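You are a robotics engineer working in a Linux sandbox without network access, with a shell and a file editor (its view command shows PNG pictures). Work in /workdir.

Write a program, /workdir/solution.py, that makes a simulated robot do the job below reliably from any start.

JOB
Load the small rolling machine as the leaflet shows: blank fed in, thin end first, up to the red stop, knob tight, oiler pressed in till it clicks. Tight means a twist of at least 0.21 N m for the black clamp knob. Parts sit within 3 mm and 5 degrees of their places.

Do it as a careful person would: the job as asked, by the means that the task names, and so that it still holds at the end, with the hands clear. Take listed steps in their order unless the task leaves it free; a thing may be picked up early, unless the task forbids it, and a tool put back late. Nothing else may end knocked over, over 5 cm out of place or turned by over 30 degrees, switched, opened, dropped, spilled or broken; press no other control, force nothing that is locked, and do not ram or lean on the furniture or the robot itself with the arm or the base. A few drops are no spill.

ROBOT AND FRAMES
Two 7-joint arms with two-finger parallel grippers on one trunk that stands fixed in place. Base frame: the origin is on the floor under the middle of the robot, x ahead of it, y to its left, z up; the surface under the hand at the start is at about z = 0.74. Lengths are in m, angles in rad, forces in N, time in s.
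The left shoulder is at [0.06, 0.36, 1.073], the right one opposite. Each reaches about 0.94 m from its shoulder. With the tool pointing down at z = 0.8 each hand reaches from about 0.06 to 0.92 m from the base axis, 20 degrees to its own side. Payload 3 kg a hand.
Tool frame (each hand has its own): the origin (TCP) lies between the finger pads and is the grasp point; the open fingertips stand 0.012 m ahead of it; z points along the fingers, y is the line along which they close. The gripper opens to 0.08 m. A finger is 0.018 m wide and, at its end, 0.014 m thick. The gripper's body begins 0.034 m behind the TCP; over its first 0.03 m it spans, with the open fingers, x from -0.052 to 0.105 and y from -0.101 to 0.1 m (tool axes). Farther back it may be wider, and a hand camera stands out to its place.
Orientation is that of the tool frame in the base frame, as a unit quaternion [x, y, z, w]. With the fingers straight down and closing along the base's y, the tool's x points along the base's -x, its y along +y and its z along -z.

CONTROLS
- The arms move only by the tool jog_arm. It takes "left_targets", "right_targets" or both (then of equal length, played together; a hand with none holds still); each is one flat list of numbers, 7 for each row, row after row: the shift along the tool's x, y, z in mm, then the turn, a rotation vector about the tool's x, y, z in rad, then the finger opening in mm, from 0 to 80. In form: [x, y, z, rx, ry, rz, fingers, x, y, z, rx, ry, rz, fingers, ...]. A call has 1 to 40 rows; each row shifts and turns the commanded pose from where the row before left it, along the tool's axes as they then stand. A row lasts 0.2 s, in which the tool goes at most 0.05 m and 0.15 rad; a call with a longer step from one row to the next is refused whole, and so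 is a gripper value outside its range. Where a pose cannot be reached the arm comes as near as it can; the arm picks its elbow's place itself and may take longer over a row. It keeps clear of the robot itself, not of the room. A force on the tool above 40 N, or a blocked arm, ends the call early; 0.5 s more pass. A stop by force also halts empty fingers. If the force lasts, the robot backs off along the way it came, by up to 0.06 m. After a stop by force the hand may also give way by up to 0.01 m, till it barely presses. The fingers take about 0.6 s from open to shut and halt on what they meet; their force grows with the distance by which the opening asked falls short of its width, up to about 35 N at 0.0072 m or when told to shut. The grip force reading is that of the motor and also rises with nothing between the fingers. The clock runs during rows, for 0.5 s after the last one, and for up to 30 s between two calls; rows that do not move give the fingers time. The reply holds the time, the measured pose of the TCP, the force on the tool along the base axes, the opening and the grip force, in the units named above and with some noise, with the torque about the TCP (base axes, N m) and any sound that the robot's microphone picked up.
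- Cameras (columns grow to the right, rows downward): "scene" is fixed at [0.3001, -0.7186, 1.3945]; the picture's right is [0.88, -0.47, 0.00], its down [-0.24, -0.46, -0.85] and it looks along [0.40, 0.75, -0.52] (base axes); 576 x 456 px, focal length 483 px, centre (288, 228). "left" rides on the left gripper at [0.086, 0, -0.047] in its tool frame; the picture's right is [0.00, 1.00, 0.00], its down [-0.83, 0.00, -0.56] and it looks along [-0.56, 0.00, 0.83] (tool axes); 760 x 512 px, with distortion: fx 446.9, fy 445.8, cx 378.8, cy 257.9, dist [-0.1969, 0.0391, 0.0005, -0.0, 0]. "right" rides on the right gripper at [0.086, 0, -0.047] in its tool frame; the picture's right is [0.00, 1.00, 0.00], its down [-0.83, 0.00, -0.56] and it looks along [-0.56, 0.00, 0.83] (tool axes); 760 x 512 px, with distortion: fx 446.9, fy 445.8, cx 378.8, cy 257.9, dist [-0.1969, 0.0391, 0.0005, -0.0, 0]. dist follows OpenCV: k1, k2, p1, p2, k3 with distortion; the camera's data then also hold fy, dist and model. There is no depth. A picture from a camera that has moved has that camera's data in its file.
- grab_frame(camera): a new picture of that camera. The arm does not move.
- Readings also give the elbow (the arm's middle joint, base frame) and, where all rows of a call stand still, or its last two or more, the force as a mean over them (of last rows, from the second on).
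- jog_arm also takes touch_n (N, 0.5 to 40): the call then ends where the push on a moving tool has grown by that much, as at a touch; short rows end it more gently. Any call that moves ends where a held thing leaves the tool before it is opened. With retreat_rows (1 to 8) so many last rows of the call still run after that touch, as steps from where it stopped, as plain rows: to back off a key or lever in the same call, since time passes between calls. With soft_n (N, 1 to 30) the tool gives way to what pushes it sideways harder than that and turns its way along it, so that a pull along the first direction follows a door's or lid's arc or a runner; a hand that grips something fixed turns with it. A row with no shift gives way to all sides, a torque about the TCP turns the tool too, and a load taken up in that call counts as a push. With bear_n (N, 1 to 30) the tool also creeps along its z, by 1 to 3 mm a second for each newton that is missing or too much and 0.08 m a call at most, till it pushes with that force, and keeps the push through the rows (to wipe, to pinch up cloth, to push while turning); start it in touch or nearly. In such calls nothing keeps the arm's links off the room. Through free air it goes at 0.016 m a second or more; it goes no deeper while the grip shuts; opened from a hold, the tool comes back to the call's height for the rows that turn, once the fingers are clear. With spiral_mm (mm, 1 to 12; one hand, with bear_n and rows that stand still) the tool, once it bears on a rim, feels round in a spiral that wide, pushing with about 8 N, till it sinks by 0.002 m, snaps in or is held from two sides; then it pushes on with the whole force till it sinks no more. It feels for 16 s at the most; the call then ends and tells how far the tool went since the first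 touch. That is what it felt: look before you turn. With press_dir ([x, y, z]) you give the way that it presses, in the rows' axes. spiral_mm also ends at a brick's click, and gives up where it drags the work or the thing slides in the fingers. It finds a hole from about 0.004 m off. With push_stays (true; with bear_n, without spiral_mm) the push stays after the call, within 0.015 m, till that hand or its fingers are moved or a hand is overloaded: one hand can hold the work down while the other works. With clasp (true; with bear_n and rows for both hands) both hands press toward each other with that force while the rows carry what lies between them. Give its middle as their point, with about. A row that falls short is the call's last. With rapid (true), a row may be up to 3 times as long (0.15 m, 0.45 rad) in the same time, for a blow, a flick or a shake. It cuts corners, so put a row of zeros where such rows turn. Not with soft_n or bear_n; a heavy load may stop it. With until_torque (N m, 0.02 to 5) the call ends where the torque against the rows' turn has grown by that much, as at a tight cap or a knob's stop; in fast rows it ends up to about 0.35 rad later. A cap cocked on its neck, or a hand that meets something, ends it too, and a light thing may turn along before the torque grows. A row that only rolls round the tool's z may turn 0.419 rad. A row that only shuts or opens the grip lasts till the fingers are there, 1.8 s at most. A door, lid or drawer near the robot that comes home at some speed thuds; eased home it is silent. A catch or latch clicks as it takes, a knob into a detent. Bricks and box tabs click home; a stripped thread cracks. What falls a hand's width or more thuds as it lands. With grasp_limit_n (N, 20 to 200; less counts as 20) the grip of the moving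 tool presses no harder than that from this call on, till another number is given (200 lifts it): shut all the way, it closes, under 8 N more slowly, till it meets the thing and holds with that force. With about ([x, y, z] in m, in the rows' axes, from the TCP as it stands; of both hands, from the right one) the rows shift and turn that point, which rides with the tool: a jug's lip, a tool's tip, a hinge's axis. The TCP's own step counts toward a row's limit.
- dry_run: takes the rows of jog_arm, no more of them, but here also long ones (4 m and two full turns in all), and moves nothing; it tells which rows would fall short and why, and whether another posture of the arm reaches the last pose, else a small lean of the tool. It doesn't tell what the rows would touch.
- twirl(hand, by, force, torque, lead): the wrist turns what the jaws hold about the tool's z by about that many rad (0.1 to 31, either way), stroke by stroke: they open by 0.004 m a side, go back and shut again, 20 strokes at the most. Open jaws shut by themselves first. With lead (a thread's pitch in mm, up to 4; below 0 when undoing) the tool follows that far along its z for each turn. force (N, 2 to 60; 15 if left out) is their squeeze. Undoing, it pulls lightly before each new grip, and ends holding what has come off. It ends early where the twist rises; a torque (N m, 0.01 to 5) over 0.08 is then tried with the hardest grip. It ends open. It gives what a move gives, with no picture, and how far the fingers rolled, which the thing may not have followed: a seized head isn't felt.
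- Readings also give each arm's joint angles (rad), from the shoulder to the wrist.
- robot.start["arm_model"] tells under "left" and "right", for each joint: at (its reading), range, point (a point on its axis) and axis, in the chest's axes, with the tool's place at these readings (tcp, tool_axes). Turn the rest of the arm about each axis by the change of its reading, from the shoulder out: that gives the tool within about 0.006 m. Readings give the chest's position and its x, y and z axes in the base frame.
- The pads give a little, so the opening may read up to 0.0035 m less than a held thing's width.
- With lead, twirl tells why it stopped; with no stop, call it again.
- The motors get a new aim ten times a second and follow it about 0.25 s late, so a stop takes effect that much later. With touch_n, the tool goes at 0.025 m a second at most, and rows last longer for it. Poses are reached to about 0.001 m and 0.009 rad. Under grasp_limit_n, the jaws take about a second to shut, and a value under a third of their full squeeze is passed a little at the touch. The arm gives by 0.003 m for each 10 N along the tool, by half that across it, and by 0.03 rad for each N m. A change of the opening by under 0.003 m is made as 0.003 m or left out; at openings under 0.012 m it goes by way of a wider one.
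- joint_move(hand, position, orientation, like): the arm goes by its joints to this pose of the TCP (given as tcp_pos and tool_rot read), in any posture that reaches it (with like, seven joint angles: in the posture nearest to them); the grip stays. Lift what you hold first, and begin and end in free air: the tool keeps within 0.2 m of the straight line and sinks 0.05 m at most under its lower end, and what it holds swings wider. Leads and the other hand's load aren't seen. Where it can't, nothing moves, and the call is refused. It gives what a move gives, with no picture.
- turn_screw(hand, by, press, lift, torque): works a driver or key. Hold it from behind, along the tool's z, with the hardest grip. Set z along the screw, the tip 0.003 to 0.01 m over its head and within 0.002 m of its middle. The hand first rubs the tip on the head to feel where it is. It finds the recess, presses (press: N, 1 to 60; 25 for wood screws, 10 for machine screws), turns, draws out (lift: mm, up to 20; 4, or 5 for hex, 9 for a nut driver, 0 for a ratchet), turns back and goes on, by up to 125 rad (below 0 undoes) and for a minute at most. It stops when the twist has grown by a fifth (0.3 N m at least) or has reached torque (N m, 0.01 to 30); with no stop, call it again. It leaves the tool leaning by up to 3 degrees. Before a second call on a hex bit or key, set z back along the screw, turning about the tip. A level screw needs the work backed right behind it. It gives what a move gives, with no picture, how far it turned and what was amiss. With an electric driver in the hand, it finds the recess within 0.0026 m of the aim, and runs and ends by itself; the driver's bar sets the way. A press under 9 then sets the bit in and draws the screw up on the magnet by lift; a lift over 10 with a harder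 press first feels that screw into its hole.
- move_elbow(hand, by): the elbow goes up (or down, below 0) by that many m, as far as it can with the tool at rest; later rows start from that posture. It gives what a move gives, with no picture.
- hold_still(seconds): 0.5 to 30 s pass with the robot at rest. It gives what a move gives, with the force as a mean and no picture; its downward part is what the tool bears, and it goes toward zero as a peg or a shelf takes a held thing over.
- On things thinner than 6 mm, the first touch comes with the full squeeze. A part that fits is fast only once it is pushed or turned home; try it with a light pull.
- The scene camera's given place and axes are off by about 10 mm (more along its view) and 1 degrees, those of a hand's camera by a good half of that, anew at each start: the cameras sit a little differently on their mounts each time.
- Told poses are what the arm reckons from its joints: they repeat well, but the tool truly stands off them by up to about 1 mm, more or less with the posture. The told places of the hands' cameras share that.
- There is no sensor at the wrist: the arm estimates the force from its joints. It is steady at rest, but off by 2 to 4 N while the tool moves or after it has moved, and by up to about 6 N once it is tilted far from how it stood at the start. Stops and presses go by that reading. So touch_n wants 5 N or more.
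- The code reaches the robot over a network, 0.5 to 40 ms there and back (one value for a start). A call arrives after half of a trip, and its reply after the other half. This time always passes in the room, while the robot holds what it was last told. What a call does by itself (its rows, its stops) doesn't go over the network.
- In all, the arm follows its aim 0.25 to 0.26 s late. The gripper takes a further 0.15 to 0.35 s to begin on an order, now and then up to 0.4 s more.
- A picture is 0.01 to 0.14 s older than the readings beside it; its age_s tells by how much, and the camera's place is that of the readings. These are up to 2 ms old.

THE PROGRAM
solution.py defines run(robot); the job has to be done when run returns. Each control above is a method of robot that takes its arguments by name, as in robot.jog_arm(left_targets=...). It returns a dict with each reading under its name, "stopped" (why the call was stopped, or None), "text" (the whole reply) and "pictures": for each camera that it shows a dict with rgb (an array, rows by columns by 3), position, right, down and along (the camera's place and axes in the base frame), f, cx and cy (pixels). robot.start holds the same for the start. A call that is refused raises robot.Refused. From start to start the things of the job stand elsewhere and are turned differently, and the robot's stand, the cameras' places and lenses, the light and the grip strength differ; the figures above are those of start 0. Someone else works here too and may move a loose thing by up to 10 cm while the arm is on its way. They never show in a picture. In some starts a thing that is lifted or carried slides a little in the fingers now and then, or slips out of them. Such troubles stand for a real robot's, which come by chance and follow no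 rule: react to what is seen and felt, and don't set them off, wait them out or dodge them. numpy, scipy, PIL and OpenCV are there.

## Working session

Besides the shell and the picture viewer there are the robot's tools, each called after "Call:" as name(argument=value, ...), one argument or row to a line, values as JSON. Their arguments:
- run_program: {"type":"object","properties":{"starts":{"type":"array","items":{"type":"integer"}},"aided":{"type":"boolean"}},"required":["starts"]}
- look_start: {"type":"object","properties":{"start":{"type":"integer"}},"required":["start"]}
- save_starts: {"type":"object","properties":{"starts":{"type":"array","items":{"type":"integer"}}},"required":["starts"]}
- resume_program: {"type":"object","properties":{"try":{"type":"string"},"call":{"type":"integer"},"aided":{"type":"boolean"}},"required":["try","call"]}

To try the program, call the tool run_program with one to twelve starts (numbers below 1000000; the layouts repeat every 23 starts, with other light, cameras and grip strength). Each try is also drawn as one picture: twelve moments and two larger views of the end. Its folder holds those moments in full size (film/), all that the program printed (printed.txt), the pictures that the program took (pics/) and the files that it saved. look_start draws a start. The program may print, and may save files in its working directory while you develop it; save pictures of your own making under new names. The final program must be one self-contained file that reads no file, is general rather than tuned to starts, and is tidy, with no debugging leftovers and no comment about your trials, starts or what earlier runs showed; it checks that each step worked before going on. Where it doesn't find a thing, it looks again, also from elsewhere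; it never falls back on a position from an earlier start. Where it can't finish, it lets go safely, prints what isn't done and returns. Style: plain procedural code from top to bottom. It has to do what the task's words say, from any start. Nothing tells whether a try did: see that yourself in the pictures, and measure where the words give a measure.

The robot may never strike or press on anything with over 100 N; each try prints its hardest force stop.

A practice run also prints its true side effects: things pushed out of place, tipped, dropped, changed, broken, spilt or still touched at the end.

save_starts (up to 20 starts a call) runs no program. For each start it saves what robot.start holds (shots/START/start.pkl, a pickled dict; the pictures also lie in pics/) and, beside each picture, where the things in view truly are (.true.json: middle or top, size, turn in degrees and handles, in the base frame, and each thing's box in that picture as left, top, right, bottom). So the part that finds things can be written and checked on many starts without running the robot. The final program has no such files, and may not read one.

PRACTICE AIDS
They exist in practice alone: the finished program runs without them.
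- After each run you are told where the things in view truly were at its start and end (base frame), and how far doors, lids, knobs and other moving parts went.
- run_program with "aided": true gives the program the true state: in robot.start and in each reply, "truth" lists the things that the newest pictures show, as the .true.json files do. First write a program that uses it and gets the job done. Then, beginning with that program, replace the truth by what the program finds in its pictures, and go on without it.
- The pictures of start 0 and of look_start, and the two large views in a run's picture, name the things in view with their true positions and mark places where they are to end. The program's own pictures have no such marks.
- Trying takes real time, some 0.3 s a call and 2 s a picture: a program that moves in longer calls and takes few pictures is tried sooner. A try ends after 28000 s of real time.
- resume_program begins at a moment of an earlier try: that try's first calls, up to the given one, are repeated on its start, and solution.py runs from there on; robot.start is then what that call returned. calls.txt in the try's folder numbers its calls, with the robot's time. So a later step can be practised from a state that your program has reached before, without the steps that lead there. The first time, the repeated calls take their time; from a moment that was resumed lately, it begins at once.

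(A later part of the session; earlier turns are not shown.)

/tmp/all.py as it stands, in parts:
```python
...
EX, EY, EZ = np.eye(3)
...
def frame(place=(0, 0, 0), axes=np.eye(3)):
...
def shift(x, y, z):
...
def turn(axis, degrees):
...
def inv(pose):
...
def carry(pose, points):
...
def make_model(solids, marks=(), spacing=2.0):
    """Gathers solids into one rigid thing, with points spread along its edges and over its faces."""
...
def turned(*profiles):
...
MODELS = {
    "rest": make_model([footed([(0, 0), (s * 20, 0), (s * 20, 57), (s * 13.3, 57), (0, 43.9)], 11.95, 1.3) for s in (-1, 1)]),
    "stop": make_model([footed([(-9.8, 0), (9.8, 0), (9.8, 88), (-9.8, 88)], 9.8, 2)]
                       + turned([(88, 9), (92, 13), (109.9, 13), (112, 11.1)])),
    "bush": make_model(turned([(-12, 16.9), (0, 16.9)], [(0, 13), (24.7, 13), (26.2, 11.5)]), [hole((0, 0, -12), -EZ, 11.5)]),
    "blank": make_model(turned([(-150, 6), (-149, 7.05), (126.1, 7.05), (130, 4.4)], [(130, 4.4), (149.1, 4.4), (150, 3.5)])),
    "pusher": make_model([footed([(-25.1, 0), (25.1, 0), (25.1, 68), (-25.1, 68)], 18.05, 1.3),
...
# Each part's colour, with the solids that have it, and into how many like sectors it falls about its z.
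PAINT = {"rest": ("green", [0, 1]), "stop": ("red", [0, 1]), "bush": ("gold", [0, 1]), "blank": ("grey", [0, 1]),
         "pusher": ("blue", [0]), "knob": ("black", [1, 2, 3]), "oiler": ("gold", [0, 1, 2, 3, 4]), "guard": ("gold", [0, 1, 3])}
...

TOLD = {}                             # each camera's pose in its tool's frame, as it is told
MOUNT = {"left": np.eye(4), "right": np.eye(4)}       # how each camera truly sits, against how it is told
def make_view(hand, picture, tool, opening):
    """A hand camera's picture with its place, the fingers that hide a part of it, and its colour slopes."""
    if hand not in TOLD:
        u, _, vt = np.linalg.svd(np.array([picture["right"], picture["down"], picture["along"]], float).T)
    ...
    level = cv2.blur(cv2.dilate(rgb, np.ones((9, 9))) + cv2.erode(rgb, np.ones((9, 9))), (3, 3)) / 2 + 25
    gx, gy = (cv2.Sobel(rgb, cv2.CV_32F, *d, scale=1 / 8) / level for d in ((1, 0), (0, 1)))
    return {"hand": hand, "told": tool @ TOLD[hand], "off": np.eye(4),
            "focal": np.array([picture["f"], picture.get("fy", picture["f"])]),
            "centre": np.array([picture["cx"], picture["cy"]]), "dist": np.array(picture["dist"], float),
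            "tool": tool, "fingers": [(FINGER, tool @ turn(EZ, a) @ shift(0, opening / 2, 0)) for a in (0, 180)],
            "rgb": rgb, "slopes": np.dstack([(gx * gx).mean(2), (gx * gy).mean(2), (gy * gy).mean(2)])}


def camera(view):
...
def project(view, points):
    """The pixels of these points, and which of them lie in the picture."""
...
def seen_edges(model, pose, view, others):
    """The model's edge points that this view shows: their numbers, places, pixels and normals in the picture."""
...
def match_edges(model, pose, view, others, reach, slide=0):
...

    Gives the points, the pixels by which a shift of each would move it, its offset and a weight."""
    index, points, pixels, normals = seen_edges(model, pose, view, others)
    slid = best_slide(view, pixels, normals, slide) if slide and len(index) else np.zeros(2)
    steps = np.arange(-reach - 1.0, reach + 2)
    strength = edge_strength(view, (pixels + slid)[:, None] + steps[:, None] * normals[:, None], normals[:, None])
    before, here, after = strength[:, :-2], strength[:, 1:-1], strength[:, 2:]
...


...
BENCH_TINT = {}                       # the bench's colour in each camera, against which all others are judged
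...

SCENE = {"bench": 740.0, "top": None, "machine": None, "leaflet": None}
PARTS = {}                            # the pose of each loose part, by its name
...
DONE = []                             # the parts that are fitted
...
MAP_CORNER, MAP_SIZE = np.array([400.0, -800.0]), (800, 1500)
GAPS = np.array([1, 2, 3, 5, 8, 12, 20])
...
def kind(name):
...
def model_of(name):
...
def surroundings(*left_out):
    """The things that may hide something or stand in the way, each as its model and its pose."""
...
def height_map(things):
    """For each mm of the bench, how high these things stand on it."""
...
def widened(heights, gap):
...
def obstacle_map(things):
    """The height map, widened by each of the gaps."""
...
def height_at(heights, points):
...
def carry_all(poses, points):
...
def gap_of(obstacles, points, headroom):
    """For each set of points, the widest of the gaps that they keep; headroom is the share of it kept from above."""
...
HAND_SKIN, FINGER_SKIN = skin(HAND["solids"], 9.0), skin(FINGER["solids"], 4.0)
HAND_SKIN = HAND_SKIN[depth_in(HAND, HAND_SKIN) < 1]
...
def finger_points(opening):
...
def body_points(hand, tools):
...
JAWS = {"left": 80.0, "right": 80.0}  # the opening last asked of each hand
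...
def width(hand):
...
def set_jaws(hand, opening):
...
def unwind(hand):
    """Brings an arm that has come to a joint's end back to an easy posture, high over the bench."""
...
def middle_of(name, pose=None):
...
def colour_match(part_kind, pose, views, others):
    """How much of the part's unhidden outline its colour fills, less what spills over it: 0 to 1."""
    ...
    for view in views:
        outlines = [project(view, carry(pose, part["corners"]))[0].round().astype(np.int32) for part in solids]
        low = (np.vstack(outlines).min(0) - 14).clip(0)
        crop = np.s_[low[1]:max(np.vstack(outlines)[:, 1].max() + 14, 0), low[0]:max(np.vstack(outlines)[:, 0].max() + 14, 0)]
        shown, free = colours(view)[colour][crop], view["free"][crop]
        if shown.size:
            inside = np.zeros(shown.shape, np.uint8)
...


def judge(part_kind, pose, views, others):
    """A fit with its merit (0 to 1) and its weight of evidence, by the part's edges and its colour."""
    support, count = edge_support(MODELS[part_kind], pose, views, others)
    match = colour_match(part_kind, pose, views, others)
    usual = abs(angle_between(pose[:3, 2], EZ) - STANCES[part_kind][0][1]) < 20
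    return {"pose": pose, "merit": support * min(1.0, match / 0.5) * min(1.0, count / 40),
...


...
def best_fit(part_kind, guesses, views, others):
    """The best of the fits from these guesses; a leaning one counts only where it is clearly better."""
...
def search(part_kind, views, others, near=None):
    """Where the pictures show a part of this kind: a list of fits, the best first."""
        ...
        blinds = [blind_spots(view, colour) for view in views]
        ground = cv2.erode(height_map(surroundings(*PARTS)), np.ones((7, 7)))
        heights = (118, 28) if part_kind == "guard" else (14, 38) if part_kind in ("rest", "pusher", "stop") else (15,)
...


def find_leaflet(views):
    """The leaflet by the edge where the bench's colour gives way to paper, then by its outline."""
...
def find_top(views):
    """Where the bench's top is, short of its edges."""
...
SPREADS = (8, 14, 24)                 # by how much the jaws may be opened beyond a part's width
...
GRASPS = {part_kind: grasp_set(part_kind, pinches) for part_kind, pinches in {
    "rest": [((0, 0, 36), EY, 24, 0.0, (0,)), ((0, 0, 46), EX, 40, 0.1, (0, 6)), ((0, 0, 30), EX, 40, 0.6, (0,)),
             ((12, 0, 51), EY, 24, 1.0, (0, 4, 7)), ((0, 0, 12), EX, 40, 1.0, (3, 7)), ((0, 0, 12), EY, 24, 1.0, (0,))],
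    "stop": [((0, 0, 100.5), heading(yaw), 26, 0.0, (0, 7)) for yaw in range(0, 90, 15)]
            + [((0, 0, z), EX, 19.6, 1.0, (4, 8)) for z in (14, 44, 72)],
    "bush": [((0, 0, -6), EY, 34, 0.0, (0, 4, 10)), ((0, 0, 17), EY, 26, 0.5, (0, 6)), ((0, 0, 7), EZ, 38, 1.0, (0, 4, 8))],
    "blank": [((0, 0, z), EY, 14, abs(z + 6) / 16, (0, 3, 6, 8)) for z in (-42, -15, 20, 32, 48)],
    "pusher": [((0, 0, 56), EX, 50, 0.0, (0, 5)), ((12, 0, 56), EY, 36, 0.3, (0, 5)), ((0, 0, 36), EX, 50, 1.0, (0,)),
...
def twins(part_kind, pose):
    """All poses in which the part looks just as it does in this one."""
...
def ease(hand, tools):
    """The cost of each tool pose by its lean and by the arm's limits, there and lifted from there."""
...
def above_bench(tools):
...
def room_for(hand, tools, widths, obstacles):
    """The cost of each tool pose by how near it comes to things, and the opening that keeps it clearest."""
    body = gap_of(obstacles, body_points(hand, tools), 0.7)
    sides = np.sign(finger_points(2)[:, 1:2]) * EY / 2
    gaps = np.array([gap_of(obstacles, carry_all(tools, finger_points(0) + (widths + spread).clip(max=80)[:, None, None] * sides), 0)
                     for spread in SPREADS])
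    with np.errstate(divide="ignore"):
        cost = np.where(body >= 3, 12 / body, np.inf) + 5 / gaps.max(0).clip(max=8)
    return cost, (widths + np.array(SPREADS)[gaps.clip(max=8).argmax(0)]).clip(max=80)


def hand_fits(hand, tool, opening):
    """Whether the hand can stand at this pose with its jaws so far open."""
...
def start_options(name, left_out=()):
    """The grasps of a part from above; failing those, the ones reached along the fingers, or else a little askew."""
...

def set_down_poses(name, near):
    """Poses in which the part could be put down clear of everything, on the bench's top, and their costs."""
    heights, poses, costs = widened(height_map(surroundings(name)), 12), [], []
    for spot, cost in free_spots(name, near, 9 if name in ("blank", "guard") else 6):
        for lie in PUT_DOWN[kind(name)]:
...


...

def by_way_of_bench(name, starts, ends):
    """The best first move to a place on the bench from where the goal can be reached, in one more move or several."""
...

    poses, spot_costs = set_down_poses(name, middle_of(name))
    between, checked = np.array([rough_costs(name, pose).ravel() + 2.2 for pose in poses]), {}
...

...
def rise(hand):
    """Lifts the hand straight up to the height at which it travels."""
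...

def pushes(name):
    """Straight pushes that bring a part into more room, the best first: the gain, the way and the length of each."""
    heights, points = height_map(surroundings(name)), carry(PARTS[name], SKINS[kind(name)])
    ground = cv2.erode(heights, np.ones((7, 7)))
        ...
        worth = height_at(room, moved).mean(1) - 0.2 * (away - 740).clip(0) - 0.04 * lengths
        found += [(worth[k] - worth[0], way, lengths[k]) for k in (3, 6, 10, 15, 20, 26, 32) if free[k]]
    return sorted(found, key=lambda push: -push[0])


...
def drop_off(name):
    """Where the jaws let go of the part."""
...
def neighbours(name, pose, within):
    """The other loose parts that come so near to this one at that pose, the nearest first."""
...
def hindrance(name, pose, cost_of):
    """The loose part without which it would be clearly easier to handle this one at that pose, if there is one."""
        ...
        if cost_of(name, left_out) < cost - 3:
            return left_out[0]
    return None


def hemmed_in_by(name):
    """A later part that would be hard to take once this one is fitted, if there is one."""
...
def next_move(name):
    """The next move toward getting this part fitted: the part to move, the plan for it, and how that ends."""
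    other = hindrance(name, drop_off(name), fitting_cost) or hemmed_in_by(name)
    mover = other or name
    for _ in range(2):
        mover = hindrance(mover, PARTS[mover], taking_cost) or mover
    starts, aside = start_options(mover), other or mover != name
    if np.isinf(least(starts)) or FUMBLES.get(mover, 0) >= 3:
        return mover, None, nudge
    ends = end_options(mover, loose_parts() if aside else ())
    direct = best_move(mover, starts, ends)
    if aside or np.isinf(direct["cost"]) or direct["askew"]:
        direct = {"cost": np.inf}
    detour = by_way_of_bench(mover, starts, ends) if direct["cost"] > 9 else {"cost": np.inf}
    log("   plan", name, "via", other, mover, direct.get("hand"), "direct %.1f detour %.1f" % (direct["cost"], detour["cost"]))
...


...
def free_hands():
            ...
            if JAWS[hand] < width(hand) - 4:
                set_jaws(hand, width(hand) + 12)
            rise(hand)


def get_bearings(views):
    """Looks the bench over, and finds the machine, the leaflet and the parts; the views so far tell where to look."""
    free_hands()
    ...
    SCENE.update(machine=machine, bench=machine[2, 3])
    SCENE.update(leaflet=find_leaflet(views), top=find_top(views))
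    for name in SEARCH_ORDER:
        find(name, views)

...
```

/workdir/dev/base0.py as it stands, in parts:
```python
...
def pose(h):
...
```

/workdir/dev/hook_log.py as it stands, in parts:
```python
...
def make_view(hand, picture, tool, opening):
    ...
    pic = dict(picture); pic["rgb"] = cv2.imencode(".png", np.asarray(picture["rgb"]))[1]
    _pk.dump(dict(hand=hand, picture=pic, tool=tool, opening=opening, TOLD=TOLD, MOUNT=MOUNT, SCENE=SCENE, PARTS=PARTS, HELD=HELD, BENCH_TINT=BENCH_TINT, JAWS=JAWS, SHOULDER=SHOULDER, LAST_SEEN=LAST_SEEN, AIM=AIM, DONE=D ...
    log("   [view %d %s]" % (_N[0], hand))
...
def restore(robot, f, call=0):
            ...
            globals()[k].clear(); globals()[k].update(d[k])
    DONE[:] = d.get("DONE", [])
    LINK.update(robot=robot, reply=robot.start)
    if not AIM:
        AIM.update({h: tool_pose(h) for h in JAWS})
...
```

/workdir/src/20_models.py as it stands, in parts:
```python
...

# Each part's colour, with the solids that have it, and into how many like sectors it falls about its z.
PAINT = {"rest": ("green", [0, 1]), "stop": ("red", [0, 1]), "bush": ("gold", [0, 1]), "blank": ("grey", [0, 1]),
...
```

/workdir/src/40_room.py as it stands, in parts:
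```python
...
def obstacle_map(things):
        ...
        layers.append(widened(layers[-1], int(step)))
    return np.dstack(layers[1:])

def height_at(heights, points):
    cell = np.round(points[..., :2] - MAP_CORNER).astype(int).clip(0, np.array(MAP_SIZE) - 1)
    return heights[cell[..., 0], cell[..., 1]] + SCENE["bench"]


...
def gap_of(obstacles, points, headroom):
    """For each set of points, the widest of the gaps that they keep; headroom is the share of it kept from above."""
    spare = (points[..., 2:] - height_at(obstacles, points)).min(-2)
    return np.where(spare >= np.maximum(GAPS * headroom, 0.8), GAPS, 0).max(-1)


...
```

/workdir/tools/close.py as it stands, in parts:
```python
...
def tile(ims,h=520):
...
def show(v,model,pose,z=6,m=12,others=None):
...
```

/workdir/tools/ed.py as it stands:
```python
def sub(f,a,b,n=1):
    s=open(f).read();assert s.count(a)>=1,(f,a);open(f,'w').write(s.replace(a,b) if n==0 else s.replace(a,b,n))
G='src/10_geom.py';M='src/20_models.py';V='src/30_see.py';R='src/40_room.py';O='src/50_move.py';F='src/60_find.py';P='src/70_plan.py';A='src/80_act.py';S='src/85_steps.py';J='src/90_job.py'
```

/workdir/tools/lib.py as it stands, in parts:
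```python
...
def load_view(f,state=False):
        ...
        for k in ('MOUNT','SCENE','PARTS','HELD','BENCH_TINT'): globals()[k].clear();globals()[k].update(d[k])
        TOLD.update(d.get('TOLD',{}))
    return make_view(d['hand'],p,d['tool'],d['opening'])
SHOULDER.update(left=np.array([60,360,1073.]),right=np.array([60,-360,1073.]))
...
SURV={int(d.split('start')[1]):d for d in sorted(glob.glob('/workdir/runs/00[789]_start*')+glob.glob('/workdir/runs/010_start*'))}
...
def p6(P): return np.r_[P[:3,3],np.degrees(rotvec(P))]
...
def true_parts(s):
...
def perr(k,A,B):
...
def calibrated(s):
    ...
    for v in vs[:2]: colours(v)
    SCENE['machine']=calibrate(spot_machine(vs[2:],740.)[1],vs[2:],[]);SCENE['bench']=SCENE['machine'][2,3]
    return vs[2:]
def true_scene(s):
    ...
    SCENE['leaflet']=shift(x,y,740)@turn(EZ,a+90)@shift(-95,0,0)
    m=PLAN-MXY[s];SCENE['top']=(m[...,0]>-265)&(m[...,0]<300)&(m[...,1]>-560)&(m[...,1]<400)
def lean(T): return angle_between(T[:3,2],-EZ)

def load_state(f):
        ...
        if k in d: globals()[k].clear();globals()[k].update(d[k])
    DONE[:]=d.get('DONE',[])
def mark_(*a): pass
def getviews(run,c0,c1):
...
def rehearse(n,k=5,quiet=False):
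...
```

```bash
cd /workdir && cp -r src /tmp/src_bak7 && cat > /tmp/e.py <<'EOF'
exec(open('tools/ed.py').read())
sub(V,'''    gx, gy = (cv2.Sobel(rgb, cv2.CV_32F, *d, scale=1 / 8) / level for d in ((1, 0), (0, 1)))
''','''    gx, gy = (cv2.Sobel(rgb, cv2.CV_32F, *d, scale=1 / 8) / level for d in ((1, 0), (0, 1)))
    slopes = np.dstack([(a * b).mean(2) for a, b in ((gx, gx), (gx, gy), (gy, gy))])
    tx, ty = (cv2.GaussianBlur(g[..., 0] - g[..., 2], (0, 0), 0.8) for g in (gx, gy))
''')
sub(V,'''            "rgb": rgb, "slopes": np.dstack([(gx * gx).mean(2), (gx * gy).mean(2), (gy * gy).mean(2)])}''',
'''            "rgb": rgb, "slopes": slopes, "tint slopes": W_[0] * slopes + W_[1] * np.dstack([tx * tx, tx * ty, ty * ty])}''')
sub(V,'''    index, points, pixels, normals = seen_edges(model, pose, view, others)
    slid''','''    index, points, pixels, normals = seen_edges(model, pose, view, others)
    if model.get("shiny"):                # its gleams would pass for edges
        view = {**view, "slopes": view["tint slopes"]}
    slid''')
sub(V,'TOLD = {} ','W_ = [0.2, 2.0]\nTOLD = {} ')
sub(M,'''    "blank": make_model(turned([(-150, 6), (-149, 7.05), (126.1, 7.05), (130, 4.4)], [(130, 4.4), (149.1, 4.4), (150, 3.5)])),''',
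'''    "blank": {**make_model(turned([(-150, 6), (-149, 7.05), (-100, 7.05)], *[[(z, 7.05), (z + 45, 7.05)] for z in range(-100, 80, 45)],
                                  [(80, 7.05), (126.1, 7.05), (130, 4.4)], [(130, 4.4), (149.1, 4.4), (150, 3.5)])), "shiny": True},''')
sub(M,'"blank": ("grey", [0, 1])','"blank": ("grey", range(7))')
sub(F,'''        outlines = [project(view, carry(pose, part["corners"]))[0].round().astype(np.int32) for part in solids]
''','''        outlines = [project(view, carry(pose, part["corners"]))[0].round().astype(np.int32) for part in solids
                    if carry(inv(camera(view)) @ pose, part["corners"])[:, 2].min() > 10]
        if not outlines:
            continue
''')
EOF
python /tmp/e.py; cat > tools/test_blank.py <<'EOF'
exec(open('/workdir/tools/lib.py').read())
# blank lying on the bench or the rack, as surveyed
data=[]
for s in range(23):
    if s not in SURV: continue
    T=true_parts(s)
    if T['blank'][2,3]>760 and s%4: continue
    calibrated(s);st=pickle.dumps((MOUNT,SCENE,BENCH_TINT,TOLD))
    for w in eval(sys.argv[1]):
        W_[:]=w;vs=calibrated(s);PARTS.update({k:v for k,v in T.items() if k!='blank'})
        G=search('blank',vs,surroundings())
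        d,a=perr('blank',G[0]['pose'],T['blank']);own=T['blank'][:3,:3].T@d
        f=judge('blank',T['blank'],vs,surroundings())
        print(s,'z%.0f'%T['blank'][2,3],w,'%.2f/%.0f'%(G[0]['merit'],G[0]['evidence']),own.round(1),'%.1f'%a,'true %.2f'%f['merit'],flush=True)
EOF
python -c "
exec(open('/workdir/tools/lib.py').read())
m=MODELS['blank'];print(len(m['at']),m['sharp'].sum(),np.unique(m['at'][m['sharp'],2].round()))
"; timeout 560 python tools/test_blank.py "[(1,0),(0.2,2),(0.1,4)]"
```

```text
3744 168 [-150. -149.  126.  130.  149.  150.]
0 z766 (1, 0) 0.78/1548 [ 0.3 -0.9 -0.6] 0.0 true 0.62
0 z766 (0.2, 2) 0.79/1572 [ 0.3 -0.8 -0.6] 0.0 true 0.62
0 z766 (0.1, 4) 0.72/1383 [ 0.3 -0.6 -0.5] 0.0 true 0.60
7 z747 (1, 0) 0.37/279 [-2.6  1.  -0.2] 0.2 true 0.28
7 z747 (0.2, 2) 0.40/396 [-0.2 -1.9 -0.1] 0.2 true 0.39
7 z747 (0.1, 4) 0.45/486 [-0.1 -1.5 -0. ] 0.2 true 0.43
8 z766 (1, 0) 0.76/1539 [-0.2  0.5  0.1] 0.0 true 0.70
8 z766 (0.2, 2) 0.79/1602 [-0.1  0.5  0.1] 0.1 true 0.73
8 z766 (0.1, 4) 0.76/1518 [-0.1  0.5  0.2] 0.1 true 0.71
15 z747 (1, 0) 0.48/482 [ 0.4 -0.9  0.2] 0.4 true 0.37
15 z747 (0.2, 2) 0.51/543 [ 0.4 -0.6  0.4] 0.4 true 0.41
15 z747 (0.1, 4) 0.50/531 [ 0.3 -0.5  0.3] 0.4 true 0.43
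22 z747 (1, 0) 0.40/220 [ 0.2 -0.8 -0.5] 0.4 true 0.40
22 z747 (0.2, 2) 0.49/321 [-0.7 -0.9 -0.6] 0.1 true 0.40
22 z747 (0.1, 4) 0.47/298 [-0.5 -1.1 -0.5] 0.1 true 0.42
```

```bash
cd /workdir && cat > /tmp/a.py <<'EOF'
exec(open('/workdir/tools/close.py').read())
run='042_start61'
T=true_parts(61)['blank']
def err(P):
    d,a=perr('blank',P,T);return (T[:3,:3].T@d).round(1),round(a,1)
for w in [(1,0),(0.2,2),(0.1,4),(0.03,4),(0.1,8)]:
    W_[:]=w
    vs=getviews(run,231,234);o=surroundings('blank')
    r=[]
    for dx in (-3,0,3):
        P=shift(dx,0,0)@T
        f=best_fit('blank',[P],vs[:1],o);g=best_fit('blank',[f['pose']],vs,o);h=judge('blank',g['pose'],vs[1:],o)
        r.append('%.2f %s | %.2f %s'%(f['merit'],err(f['pose']),h['merit'],err(g['pose'])))
    print(w,*r,sep='\n   ')
    vs=getviews(run,236,243);o=surroundings('blank')
    G=search('blank',vs,o,T[:3,3]);print('   search',[('%.2f/%.0f'%(g['merit'],g['evidence']),err(g['pose'])) for g in G])
W_[:]=(0.1,4)
vs=getviews(run,231,243)
tile([show(v,MODELS['blank'],T,3) for v in vs[:2]]+[cv2.cvtColor((np.sqrt(v['tint slopes'][...,0]+v['tint slopes'][...,2])*2000).clip(0,255).astype(np.uint8),cv2.COLOR_GRAY2BGR) for v in vs[1:3]],700)
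EOF
python /tmp/a.py
```

```text
(1, 0)
   0.32 (array([6.6, 0. , 2.4]), np.float64(0.2)) | 0.16 (array([6.7, 0.1, 2.5]), np.float64(0.2))
   0.49 (array([-3.8, -0. ,  2.2]), np.float64(0.2)) | 0.22 (array([-3.9, -0.2,  3. ]), np.float64(0.1))
   0.49 (array([-3.8, -0. ,  2.2]), np.float64(0.2)) | 0.22 (array([-3.9, -0.2,  3. ]), np.float64(0.1))
   search [('0.47/229', (array([ -7. , -14.4,  -1.4]), np.float64(0.3))), ('0.47/212', (array([ -7. , -14.3,  -1.4]), np.float64(0.4))), ('0.20/14', (array([ -21.8,  135.6, -214.1]), np.float64(78.4)))]
(0.2, 2)
   0.45 (array([ 1.9, -0. , -0.6]), np.float64(0.3)) | 0.46 (array([ 1.4, -7.9,  8.7]), np.float64(0.6))
   0.46 (array([-0.6,  0. , -0.5]), np.float64(0.7)) | 0.25 (array([-0.7, -0. , -0.4]), np.float64(0.7))
   0.46 (array([-0.6,  0. , -0.5]), np.float64(0.7)) | 0.25 (array([-0.7, -0. , -0.4]), np.float64(0.7))
   search [('0.51/341', (array([ 0.4, -0.7,  0.1]), np.float64(0.4))), ('0.51/307', (array([ 0.4, -0.7, -0.2]), np.float64(0.6))), ('0.20/13', (array([  -2.2,  136.1, -209.9]), np.float64(101.9)))]
(0.1, 4)
   0.46 (array([ 1.6, -0. , -0.7]), np.float64(0.4)) | 0.48 (array([ 1.4, -8.9,  9.3]), np.float64(0.4))
   0.46 (array([ 1.6, -0. , -0.7]), np.float64(0.4)) | 0.48 (array([ 1.4, -8.8,  9.5]), np.float64(0.5))
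   0.46 (array([-0.7,  0. , -0.5]), np.float64(0.6)) | 0.30 (array([-0.8, -0. , -0.5]), np.float64(0.8))
   search [('0.51/347', (array([ 0.2, -1. , -0. ]), np.float64(0.4))), ('0.52/318', (array([ 0.2, -0.9, -0.3]), np.float64(0.6))), ('0.20/13', (array([  -2.2,  136.1, -209.9]), np.float64(101.9)))]
(0.03, 4)
   0.45 (array([ 1.6, -0. , -0.7]), np.float64(0.4)) | 0.51 (array([  1.2, -13.2,   9.3]), np.float64(1.7))
   0.45 (array([ 1.6, -0. , -0.7]), np.float64(0.4)) | 0.51 (array([  1.2, -13.2,   9.4]), np.float64(1.7))
   0.44 (array([-0.7, -0. , -0.5]), np.float64(0.6)) | 0.52 (array([  1. , -16.6,   9.8]), np.float64(3.0))
   search [('0.51/339', (array([ 0.1, -1.1, -0.1]), np.float64(0.4))), ('0.52/316', (array([ 0. , -1.2, -0.3]), np.float64(0.5))), ('0.20/13', (array([  -2.2,  136.1, -209.9]), np.float64(101.9)))]
(0.1, 8)
   0.46 (array([ 1.6, -0. , -0.7]), np.float64(0.4)) | 0.51 (array([  1.2, -12.2,   9.1]), np.float64(1.3))
   0.46 (array([ 1.6, -0. , -0.7]), np.float64(0.4)) | 0.51 (array([  1.2, -12.2,   9.1]), np.float64(1.3))
   0.45 (array([-0.7,  0. , -0.6]), np.float64(0.6)) | 0.56 (array([  1. , -16.1,   9.6]), np.float64(2.8))
   search [('0.51/348', (array([ 0.1, -1.1, -0.1]), np.float64(0.4))), ('0.52/323', (array([ 0.1, -1. , -0.3]), np.float64(0.5))), ('0.20/13', (array([  -2.1,  136.1, -209.8]), np.float64(101.8)))]
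```

View /tmp/o.png

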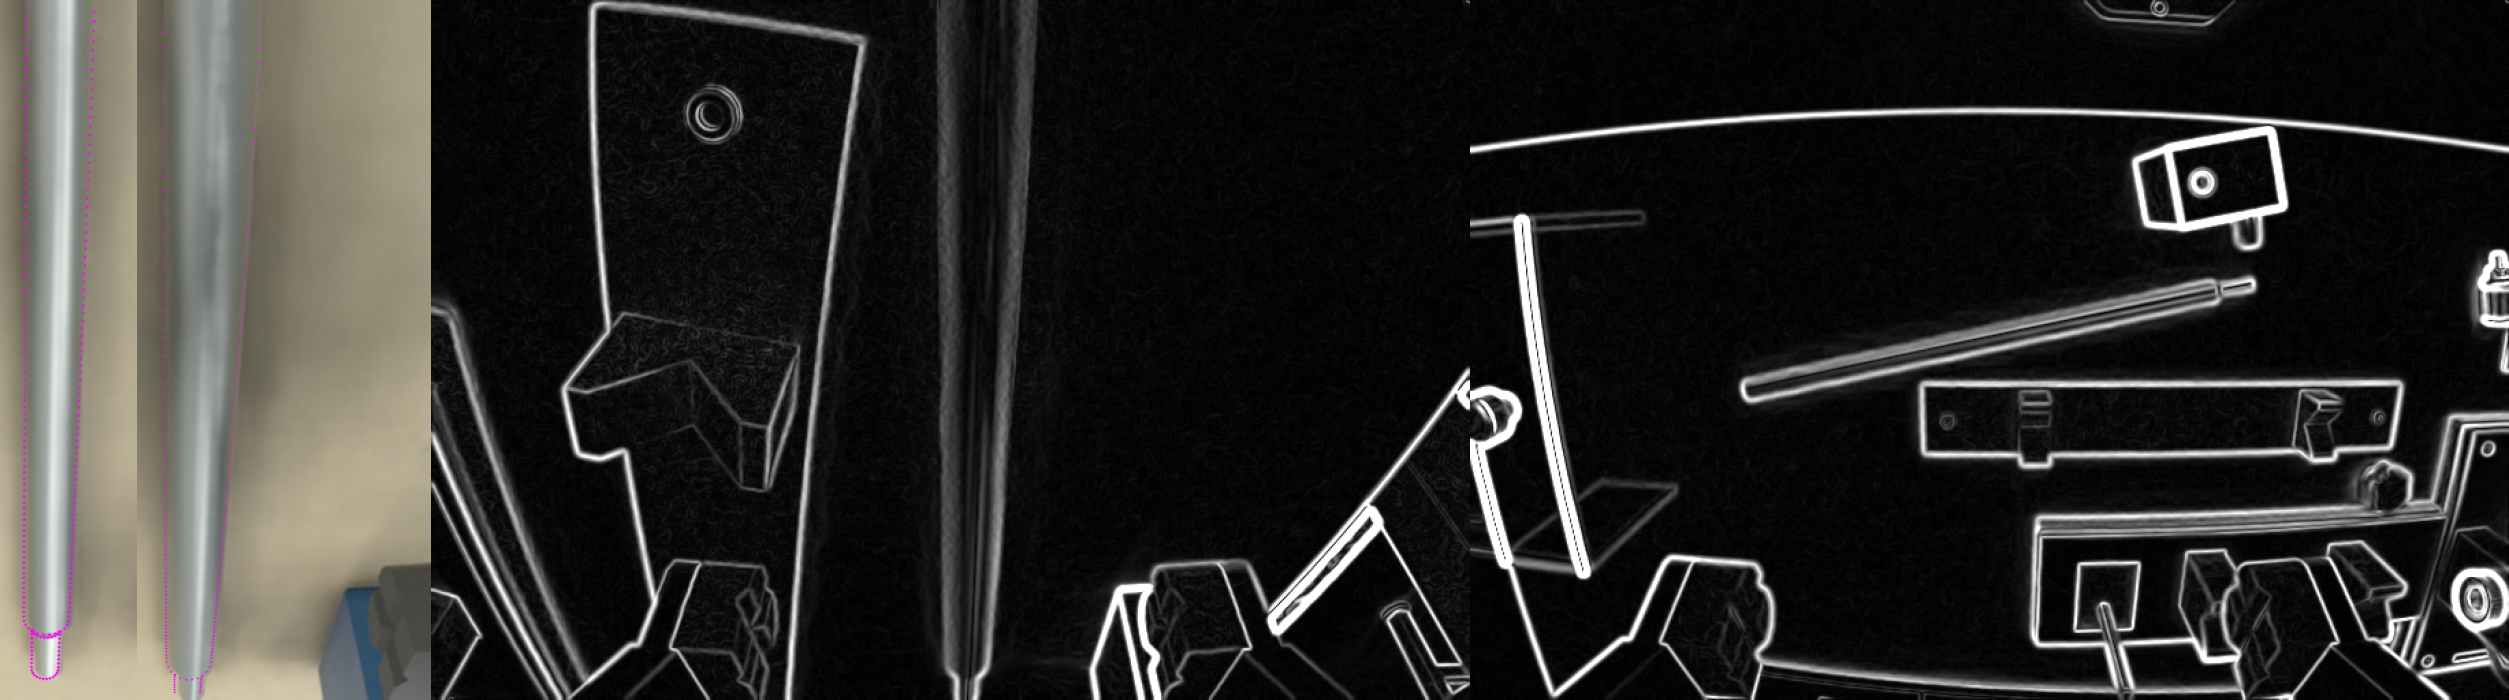

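```bash
cd /workdir && cat > /tmp/e.py <<'EOF'
exec(open('tools/ed.py').read())
sub(V,'''    index, points, pixels, normals = seen_edges(model, pose, view, others)
    if model.get("shiny"):                # its gleams would pass for edges
        view = {**view, "slopes": view["tint slopes"]}
    slid''','''    if model is MODELS["blank"] and pose[2, 3] < SCENE["bench"] + 16:
        model, view = BLANK_CORE, {**view, "slopes": view["tint slopes"]}
    index, points, pixels, normals = seen_edges(model, pose, view, others)
    slid''')
sub(M,'''    "blank": {**make_model(turned([(-150, 6), (-149, 7.05), (-100, 7.05)], *[[(z, 7.05), (z + 45, 7.05)] for z in range(-100, 80, 45)],
                                  [(80, 7.05), (126.1, 7.05), (130, 4.4)], [(130, 4.4), (149.1, 4.4), (150, 3.5)])), "shiny": True},''',
'''    "blank": make_model(turned([(-150, 6), (-149, 7.05), (-100, 7.05)], *[[(z, 7.05), (z + 45, 7.05)] for z in range(-100, 80, 45)],
                               [(80, 7.05), (126.1, 7.05), (130, 4.4)], [(130, 4.4), (149.1, 4.4), (150, 3.5)])),''')
sub(M,'''# Each part's colour,''','''# On the bench the blank's flanks mirror the wood, and only this core stands out, by its tint.
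BLANK_CORE = make_model(turned([(-150, 6), (127, 6), (130, 3.8)], [(130, 3.8), (150, 3.8)]))

# Each part's colour,''')
EOF
python /tmp/e.py; cat > /tmp/a.py <<'EOF'
exec(open('/workdir/tools/close.py').read())
run='042_start61'
T=true_parts(61)['blank']
def err(P):
    d,a=perr('blank',P,T);return (T[:3,:3].T@d).round(1),round(a,1)
for w in [(0.1,4),(0.03,6)]:
  for rad in (5.4,5.8,6.2):
    BLANK_CORE = make_model(turned([(-150, rad), (127, rad), (130, rad*.63)], [(130, rad*.63), (150, rad*.63)]))
    W_[:]=w
    vs=getviews(run,231,234);o=surroundings('blank')
    r=[]
    for dx in (-3,3):
        P=shift(dx,0,0)@T
        f=best_fit('blank',[P],vs[:1],o);g=best_fit('blank',[f['pose']],vs,o);h=judge('blank',g['pose'],vs[1:],o)
        r.append('%.2f %s | %.2f %s'%(f['merit'],err(f['pose'])[0],h['merit'],err(g['pose'])[0]))
    vs=getviews(run,236,243);o=surroundings('blank')
    G=search('blank',vs,o);print(w,rad,*r,'   search',[('%.2f/%.0f'%(g['merit'],g['evidence']),err(g['pose'])[0]) for g in G],end=' ')
    vs=getviews('042_start60',194,201);o=surroundings('blank')
    G=search('blank',vs,o);print([('%.2f/%.0f'%(g['merit'],g['evidence']),p6(g['pose'])[:3]) for g in G])
EOF
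python /tmp/a.py; sed -i 's/if T\[.blank.\]\[2,3\]>760 and s%4: continue/if T["blank"][2,3]>760: continue/' tools/test_blank.py; python tools/test_blank.py "[(0.1,4),(0.03,6)]"
```

```text
(0.1, 4) 5.4 0.54 [ 0.5  0.1 -0.1] | 0.28 [ 0.6  0.3 -0.3] 0.54 [ 0.5  0.1 -0. ] | 0.33 [ 0.1  5.6 -3.8]    search [('0.58/411', array([-0.6,  0.3, -0.2]))] [('0.68/596', array([ 721.02, -156.5 ,  747.95]))]
(0.1, 4) 5.8 0.82 [ 0.5  0.1 -0.3] | 0.38 [ 0.4  0.3 -0.4] 0.82 [ 0.5  0.1 -0.3] | 0.38 [ 0.4  0.3 -0.4]    search [('0.68/515', array([-0.1,  0.5, -0.4]))] [('0.70/637', array([ 721.07, -156.37,  746.99]))]
(0.1, 4) 6.2 0.71 [ 0.5 -0.2 -0.4] | 0.50 [ 0.4 -0.2 -0.2] 0.71 [ 0.5 -0.2 -0.4] | 0.50 [ 0.4 -0.2 -0.2]    search [('0.72/555', array([ 0.1,  0.1, -0.4]))] [('0.67/595', array([ 720.72, -156.46,  746.88]))]
(0.03, 6) 5.4 0.52 [ 0.4  0.1 -0. ] | 0.38 [ 0.   5.7 -3.4] 0.52 [ 0.4  0.1 -0. ] | 0.36 [ 0.   5.6 -3.6]    search [('0.59/415', array([-0.4,  0.4, -0.3]))] [('0.50/373', array([ 721.19, -156.38,  747.21]))]
(0.03, 6) 5.8 0.81 [ 0.4  0.1 -0.3] | 0.40 [ 0.3  0.3 -0.4] 0.81 [ 0.4  0.1 -0.3] | 0.40 [ 0.3  0.3 -0.4]    search [('0.70/541', array([-0.1,  0.5, -0.5]))] [('0.58/490', array([ 720.49, -156.59,  747.47]))]
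(0.03, 6) 6.2 0.71 [ 0.4 -0.2 -0.5] | 0.53 [ 0.4 -0.2 -0.2] 0.71 [ 0.4 -0.2 -0.5] | 0.53 [ 0.4 -0.2 -0.2]    search [('0.74/575', array([ 0. ,  0.1, -0.5]))] [('0.75/705', array([ 720.27, -156.88,  747.53]))]
7 z747 (0.1, 4) 0.65/821 [-0.3  1.2 -0.7] 0.1 true 0.54
7 z747 (0.03, 6) 0.68/872 [-0.2  1.5 -0.8] 0.1 true 0.57
15 z747 (0.1, 4) 0.62/689 [ 0.1  1.6 -0.4] 0.5 true 0.47
15 z747 (0.03, 6) 0.65/741 [ 0.1  1.8 -0.5] 0.5 true 0.47
22 z747 (0.1, 4) 0.70/521 [-0.   1.4 -1.4] 0.1 true 0.63
22 z747 (0.03, 6) 0.75/573 [-0.2  1.6 -1.6] 0.1 true 0.61
```

```bash
cd /workdir && cat > /tmp/e.py <<'EOF'
exec(open('tools/ed.py').read())
sub(V,'W_ = [0.2, 2.0]\n','')
sub(V,'W_[0] * slopes + W_[1] * np','0.04 * slopes + 5 * np')
sub(M,'[(-150, 6), (127, 6), (130, 3.8)], [(130, 3.8), (150, 3.8)]','[(-150, 6.2), (127, 6.2), (130, 3.9)], [(130, 3.9), (150, 3.9)]')
sub(F,'''    match = colour_match(part_kind, pose, views, others)
''','''    sunk = carry(pose, MODELS[part_kind]["corners"])[:, 2].min() < SCENE["bench"] - 4
    match = 0.0 if sunk else colour_match(part_kind, pose, views, others)
''')
sub(P,'''[((0, 0, z), EY, 14, abs(z + 6) / 16, (0, 3, 6, 8)) for z in (-42, -15, 20, 32, 48)]''','''[((0, 0, z), EY, 14, ((z + 5) / 25) ** 2, (0, 3, 6, 8)) for z in (-54, -42, -30, -15, 3, 21, 32, 44, 56)]''')
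sub(P,'''    gaps = np.array([gap_of(obstacles, carry_all(tools, finger_points(0) + (widths + spread).clip(max=80)[:, None, None] * sides), 0)
                     for spread in SPREADS])
    with np.errstate(divide="ignore"):
        cost = np.where(body >= 3, 12 / body, np.inf) + 5 / gaps.max(0).clip(max=8)
''','''    shut, *opened = (carry_all(tools, finger_points(0) + (widths + spread).clip(max=80)[:, None, None] * sides)
                     for spread in (1, *SPREADS))
    gaps = np.array([gap_of(obstacles, fingers, 0) for fingers in opened])
    can_close = (shut[..., 2] > height_at(SCENE["ground"], shut)).all(1)
    with np.errstate(divide="ignore"):
        cost = np.where((body >= 3) & can_close, 12 / body, np.inf) + 5 / gaps.max(0).clip(max=8)
''')
sub(R,'SCENE = {"bench": 740.0, "top": None, "machine": None, "leaflet": None}','SCENE = {"bench": 740.0, "top": None, "machine": None, "leaflet": None, "ground": None}')
sub(J,'''    SCENE.update(leaflet=find_leaflet(views), top=find_top(views))
''','''    SCENE.update(leaflet=find_leaflet(views), top=find_top(views))
    SCENE["ground"] = height_map(surroundings(*PARTS))
''')
sub(F,'cv2.erode(height_map(surroundings(*PARTS)), np.ones((7, 7)))','cv2.erode(SCENE["ground"], np.ones((7, 7)))')
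sub(A,'''def pushes(name):
    """Straight pushes that bring a part into more room, the best first: the gain, the way and the length of each."""
''','''def taking_costs(name, shifts):
    """For each of these shifts of a part, the least cost in a sample of its grasps from above."""
    grasps, obstacles = GRASPS[kind(name)], obstacle_map(surroundings(name))
    tools = (twins(kind(name), PARTS[name])[:, None] @ grasps["poses"]).reshape(-1, 4, 4)
    some = np.argsort(np.where(above_bench(tools), tools[:, 2, 2] + np.abs(tools[:, 2, 1]), 2))[:240:5]
    widths, own_costs = (np.resize(grasps[key], len(tools))[some] for key in ("widths", "costs"))
    costs = []
    for moved in (frame(way) @ tools[some] for way in shifts):
        hand = min(JAWS, key=lambda h: ease(h, moved).min())
        costs.append((ease(hand, moved) + room_for(hand, moved, widths, obstacles)[0] + own_costs).min())
    return np.array(costs)


def pushes(name):
    """Straight pushes that make a part easier to take, the best first: the gain, the way and the length of each."""
''')
sub(A,'''        found += [(worth[k] - worth[0], way, lengths[k]) for k in (3, 6, 10, 15, 20, 26, 32) if free[k]]
    return sorted(found, key=lambda push: -push[0])
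''','''        found += [(worth[k] - worth[0], way, lengths[k]) for k in (2, 4, 7, 11, 16, 23, 32) if free[k]]
    eased = 30 - taking_costs(name, [way * length for _, way, length in found]).clip(max=30)
    return sorted([(gain / 2 + more, *push) for (gain, *push), more in zip(found, eased)], key=lambda push: -push[0])
''')
sub(J,'''            return left_out[0]
    return None
''','''            return left_out[0]
    return next(iter(neighbours(name, pose, 40)), None) if np.isinf(cost) else None
''')
sub(J,'''                set_jaws(hand, width(hand) + 12)
            rise(hand)
''','''                set_jaws(hand, width(hand) + 12)
            try:
                rise(hand)
            except OutOfReach:
                unwind(hand)
''')
EOF
python /tmp/e.py
# dev: older states lack the ground map
python - <<'EOF'
exec(open('/workdir/tools/ed.py').read())
import os;os.chdir('/workdir')
sub('dev/hook_log.py','''    DONE[:] = d.get("DONE", [])
''','''    DONE[:] = d.get("DONE", [])
    SCENE["ground"] = height_map(surroundings(*PARTS))
''')
sub('dev/hook_log.py','SCENE=SCENE','SCENE={**SCENE, "ground": None}',0)
sub('tools/lib.py',"        TOLD.update(d.get('TOLD',{}))\n","        TOLD.update(d.get('TOLD',{}));SCENE['ground']=height_map(surroundings(*PARTS))\n")
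sub('tools/lib.py',"    DONE[:]=d.get('DONE',[])\n","    DONE[:]=d.get('DONE',[]);SCENE['ground']=height_map(surroundings(*PARTS))\n")
sub('tools/lib.py',"SCENE['bench']=SCENE['machine'][2,3]\n","SCENE['bench']=SCENE['machine'][2,3];SCENE['ground']=height_map(surroundings(*PARTS))\n")
sub('tools/lib.py',"&(m[...,1]<400)\n","&(m[...,1]<400);SCENE['ground']=height_map(surroundings(*PARTS))\n")
EOF
cat > /tmp/a.py <<'EOF'
exec(open('/workdir/tools/lib.py').read())
load_state('runs/042_start61/s099.pkl');print(rehearse('bush'))
for x in (-71,-64,-56,-48,-42):
  for y in (-206,-230):
    load_state('runs/042_start60/s193.pkl');PARTS['blank']=SCENE['machine']@shift(x,y,7)@turn(EX,-90)
    print(x,y,rehearse('blank',6),flush=True)
EOF
timeout 570 python /tmp/a.py
```

```text
 set_down(bush l 12.0 lean 20>8 tilt 82) 26s put_in(bush r 6.3 lean 30>22 tilt 90) 22s
-71 -206  set_down(guard r 9.6 lean 0>0 tilt 0) 14s set_down(guard r 9.6 lean 0>0 tilt 0) 13s set_down(guard r 9.6 lean 0>0 tilt 0) 14s set_down(guard r 9.6 lean 0>0 tilt 0) 13s set_down(guard r 9.6 lean 0>0 tilt 0) 14s set_down(guard r 9.6 lean 0>0 tilt 0) 12s
-71 -230  set_down(guard r 9.6 lean 0>0 tilt 0) 13s nudge(blank,[ 28. -48.   0.],lean 5) 22s put_in(blank r 7.2 lean 10>10 tilt 90) 10s
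-64 -206  set_down(guard r 9.6 lean 0>0 tilt 0) 13s set_down(guard r 9.6 lean 0>0 tilt 0) 13s set_down(guard r 9.6 lean 0>0 tilt 0) 13s set_down(guard r 9.6 lean 0>0 tilt 0) 12s set_down(guard r 9.6 lean 0>0 tilt 0) 12s set_down(guard r 9.6 lean 0>0 tilt 0) 13s
-64 -230  set_down(guard r 9.6 lean 0>0 tilt 0) 12s nudge(blank,[ 18. -30.   0.],lean 10) 20s set_down(blank r 15.9 lean 0>0 tilt 90) 11s put_in(blank r 4.8 lean 0>10 tilt 90) 10s
-56 -206  set_down(guard r 9.6 lean 0>0 tilt 0) 11s set_down(guard r 9.6 lean 0>0 tilt 0) 12s set_down(guard r 9.6 lean 0>0 tilt 0) 12s set_down(guard r 9.6 lean 0>0 tilt 0) 11s set_down(guard r 9.6 lean 0>0 tilt 0) 11s set_down(guard r 9.6 lean 0>0 tilt 0) 11s
-56 -230  set_down(guard r 9.6 lean 0>0 tilt 0) 12s nudge(blank,[ 6. -8.  0.],lean 5) 30s nudge(blank,[ 6. -8.  0.],lean 10) 29s set_down(guard r 9.6 lean 0>0 tilt 0) 12s set_down(guard r 9.6 lean 0>0 tilt 0) 11s set_down(guard r 9.6 lean 0>0 tilt 0) 12s
-48 -206  set_down(guard r 9.6 lean 0>0 tilt 0) 12s set_down(guard r 9.6 lean 0>0 tilt 0) 12s set_down(guard r 9.6 lean 0>0 tilt 0) 12s set_down(guard r 9.6 lean 0>0 tilt 0) 12s set_down(guard r 9.6 lean 0>0 tilt 0) 11s set_down(guard r 9.6 lean 0>0 tilt 0) 12s
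```

```bash
cd /workdir && cat > /tmp/e.py <<'EOF'
exec(open('tools/ed.py').read())
sub(P,'''[((0, 0, -6), EY, 34, 0.0, (0, 4, 10)), ((0, 0, 17), EY, 26, 0.5, (0, 6)), ((0, 0, 7), EZ, 38, 1.0, (0, 4, 8))]''',
'''[((0, 0, -6), EY, 34, 0.0, (0, 4, 10)), ((0, 0, -10.5), EY, 34, 0.6, (0, 5)), ((0, 0, 17), EY, 26, 0.5, (0, 6)),
             ((0, 0, 7), EZ, 38, 1.0, (0, 4, 8))]''')
sub(P,'''def set_down_poses(name, near):
    """Poses in which the part could be put down clear of everything, on the bench's top, and their costs."""
    heights, poses, costs = widened(height_map(surroundings(name)), 12), [], []
''','''def set_down_poses(name, near, spared=()):
    """Poses in which the part could be put down on the bench, clear of all and well clear of the spared, and their costs."""
    heights = widened(height_map(surroundings(name)), 12) + widened(height_map([(model_of(n), PARTS[n]) for n in spared]), 55)
    poses, costs = [], []
''')
sub(P,'def by_way_of_bench(name, starts, ends):','def by_way_of_bench(name, starts, ends, spared):')
sub(P,'set_down_poses(name, middle_of(name))','set_down_poses(name, middle_of(name), spared)')
sub(J,'''    other = hindrance(name, drop_off(name), fitting_cost) or hemmed_in_by(name)
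    mover = other or name
    for _ in range(2):
        mover = hindrance(mover, PARTS[mover], taking_cost) or mover
    starts, aside = start_options(mover), other or mover != name
''','''    other = hindrance(name, drop_off(name), fitting_cost) or hemmed_in_by(name)
    mover, spared = other or name, set()
    for _ in range(2):
        blocker = hindrance(mover, PARTS[mover], taking_cost)
        if blocker is None:
            break
        mover, spared = blocker, (spared | {mover}) - {blocker}
    starts, aside = start_options(mover), other or mover != name
''')
sub(J,'by_way_of_bench(mover, starts, ends) if','by_way_of_bench(mover, starts, ends, spared) if')
sub(P,'''    body = gap_of(obstacles, body_points(hand, tools), 0.7)
    sides = np.sign(finger_points(2)[:, 1:2]) * EY / 2
    shut, *opened = (carry_all(tools, finger_points(0) + (widths + spread).clip(max=80)[:, None, None] * sides)
                     for spread in (1, *SPREADS))
    gaps = np.array([gap_of(obstacles, fingers, 0) for fingers in opened])
    can_close = (shut[..., 2] > height_at(SCENE["ground"], shut)).all(1)
    with np.errstate(divide="ignore"):
        cost = np.where((body >= 3) & can_close, 12 / body, np.inf) + 5 / gaps.max(0).clip(max=8)
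    return cost, (widths + np.array(SPREADS)[gaps.clip(max=8).argmax(0)]).clip(max=80)
''','''    def fingers(spread):
        return carry_all(tools[able], finger_points(0) + (widths[able] + spread).clip(max=80)[:, None, None] * sides)

    body, sides = gap_of(obstacles, body_points(hand, tools), 0.7), np.sign(finger_points(2)[:, 1:2]) * EY / 2
    able = body >= 3
    shut = fingers(1)
    able[able] = (shut[..., 2] > height_at(SCENE["ground"], shut)).all(1)
    gaps = np.zeros((len(SPREADS), len(tools)))
    gaps[:, able] = [gap_of(obstacles, fingers(spread), 0).clip(max=8) for spread in SPREADS]
    with np.errstate(divide="ignore"):
        return 12 / body + 5 / gaps.max(0), (widths + np.array(SPREADS)[gaps.argmax(0)]).clip(max=80)
''')
EOF
python /tmp/e.py; cat > /tmp/p.py <<'EOF'
exec(open('/workdir/tools/lib.py').read())
import cProfile,pstats
load_state('runs/042_start61/s099.pkl')
cProfile.run("print(rehearse('bush'))",'/tmp/prof');pstats.Stats('/tmp/prof').sort_stats('tottime').print_stats(10)
print(len(HAND_SKIN),len(FINGER_SKIN),{k:len(g['poses']) for k,g in GRASPS.items()})
EOF
python /tmp/p.py | cut -c1-170
```

```text
 put_in(bush r 11.4 lean 20>10 tilt 90) 15s
Thu Dec 24 21:12:17 2026    /tmp/prof

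         339187 function calls in 15.276 seconds

   Ordered by: internal time
   List reduced from 189 to 10 due to restriction <10>

   ncalls  tottime  percall  cumtime  percall filename:lineno(function)
     1915    4.320    0.002    5.234    0.003 /tmp/all.py:673(height_at)
    17196    2.752    0.000    2.752    0.000 {method 'reduce' of 'numpy.ufunc' objects}
       69    1.475    0.021    1.475    0.021 {dilate}
     1400    1.165    0.001    8.293    0.006 /tmp/all.py:682(gap_of)
     1754    1.019    0.001    1.023    0.001 /tmp/all.py:678(carry_all)
       18    0.898    0.050    1.032    0.057 /tmp/all.py:641(height_map)
     1190    0.308    0.000    0.520    0.000 /tmp/all.py:699(posture)
      170    0.289    0.002    0.676    0.004 /tmp/all.py:1277(above_bench)


1103 301 {'rest': 546, 'stop': 834, 'bush': 666, 'blank': 974, 'pusher': 307, 'knob': 1152, 'oiler': 718, 'guard': 264}
```

```bash
cd /workdir && cat > /tmp/e.py <<'EOF'
exec(open('tools/ed.py').read())
sub(R,'''    cell = np.round(points[..., :2] - MAP_CORNER).astype(int).clip(0, np.array(MAP_SIZE) - 1)
    return heights[cell[..., 0], cell[..., 1]] + SCENE["bench"]
''','''    row, column = ((points[..., k] + (0.5 - MAP_CORNER[k])).astype(np.int32).clip(0, MAP_SIZE[k] - 1) for k in (0, 1))
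    return heights.reshape(*heights.shape[:-2], -1).take(row * MAP_SIZE[1] + column, -1) + np.float32(SCENE["bench"])
''')
sub(R,'return np.dstack(layers[1:])','return np.array(layers[1:])')
sub(R,'''    spare = (points[..., 2:] - height_at(obstacles, points)).min(-2)
    return np.where(spare >= np.maximum(GAPS * headroom, 0.8), GAPS, 0).max(-1)
''','''    spare = (points[..., 2].astype(np.float32) - height_at(obstacles, points)).min(-1).T
    return np.where(spare >= np.maximum(GAPS * headroom, 0.8), GAPS, 0).max(-1)
''')
EOF
python /tmp/e.py; python /tmp/p.py | cut -c1-170
```

```text
 put_in(bush r 11.4 lean 20>10 tilt 90) 9s
Thu Dec 24 21:12:49 2026    /tmp/prof

         355709 function calls in 9.143 seconds

   Ordered by: internal time
   List reduced from 187 to 10 due to restriction <10>

   ncalls  tottime  percall  cumtime  percall filename:lineno(function)
       69    1.457    0.021    1.457    0.021 {dilate}
     1915    1.269    0.001    1.269    0.001 {method 'take' of 'numpy.ndarray' objects}
     1754    0.977    0.001    0.980    0.001 /tmp/all.py:678(carry_all)
       18    0.936    0.052    1.082    0.060 /tmp/all.py:641(height_map)
    17196    0.734    0.000    0.734    0.000 {method 'reduce' of 'numpy.ufunc' objects}
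     1915    0.336    0.000    2.124    0.001 /tmp/all.py:673(height_at)
     1400    0.323    0.000    2.606    0.002 /tmp/all.py:682(gap_of)
     1190    0.315    0.000    0.528    0.000 /tmp/all.py:699(posture)
      170    0.282    0.002    0.684    0.004 /tmp/all.py:1277(above_bench)
     3285    0.270    0.000    0.270    0.000 {built-in method numpy.array}


1103 301 {'rest': 546, 'stop': 834, 'bush': 666, 'blank': 974, 'pusher': 307, 'knob': 1152, 'oiler': 718, 'guard': 264}
```

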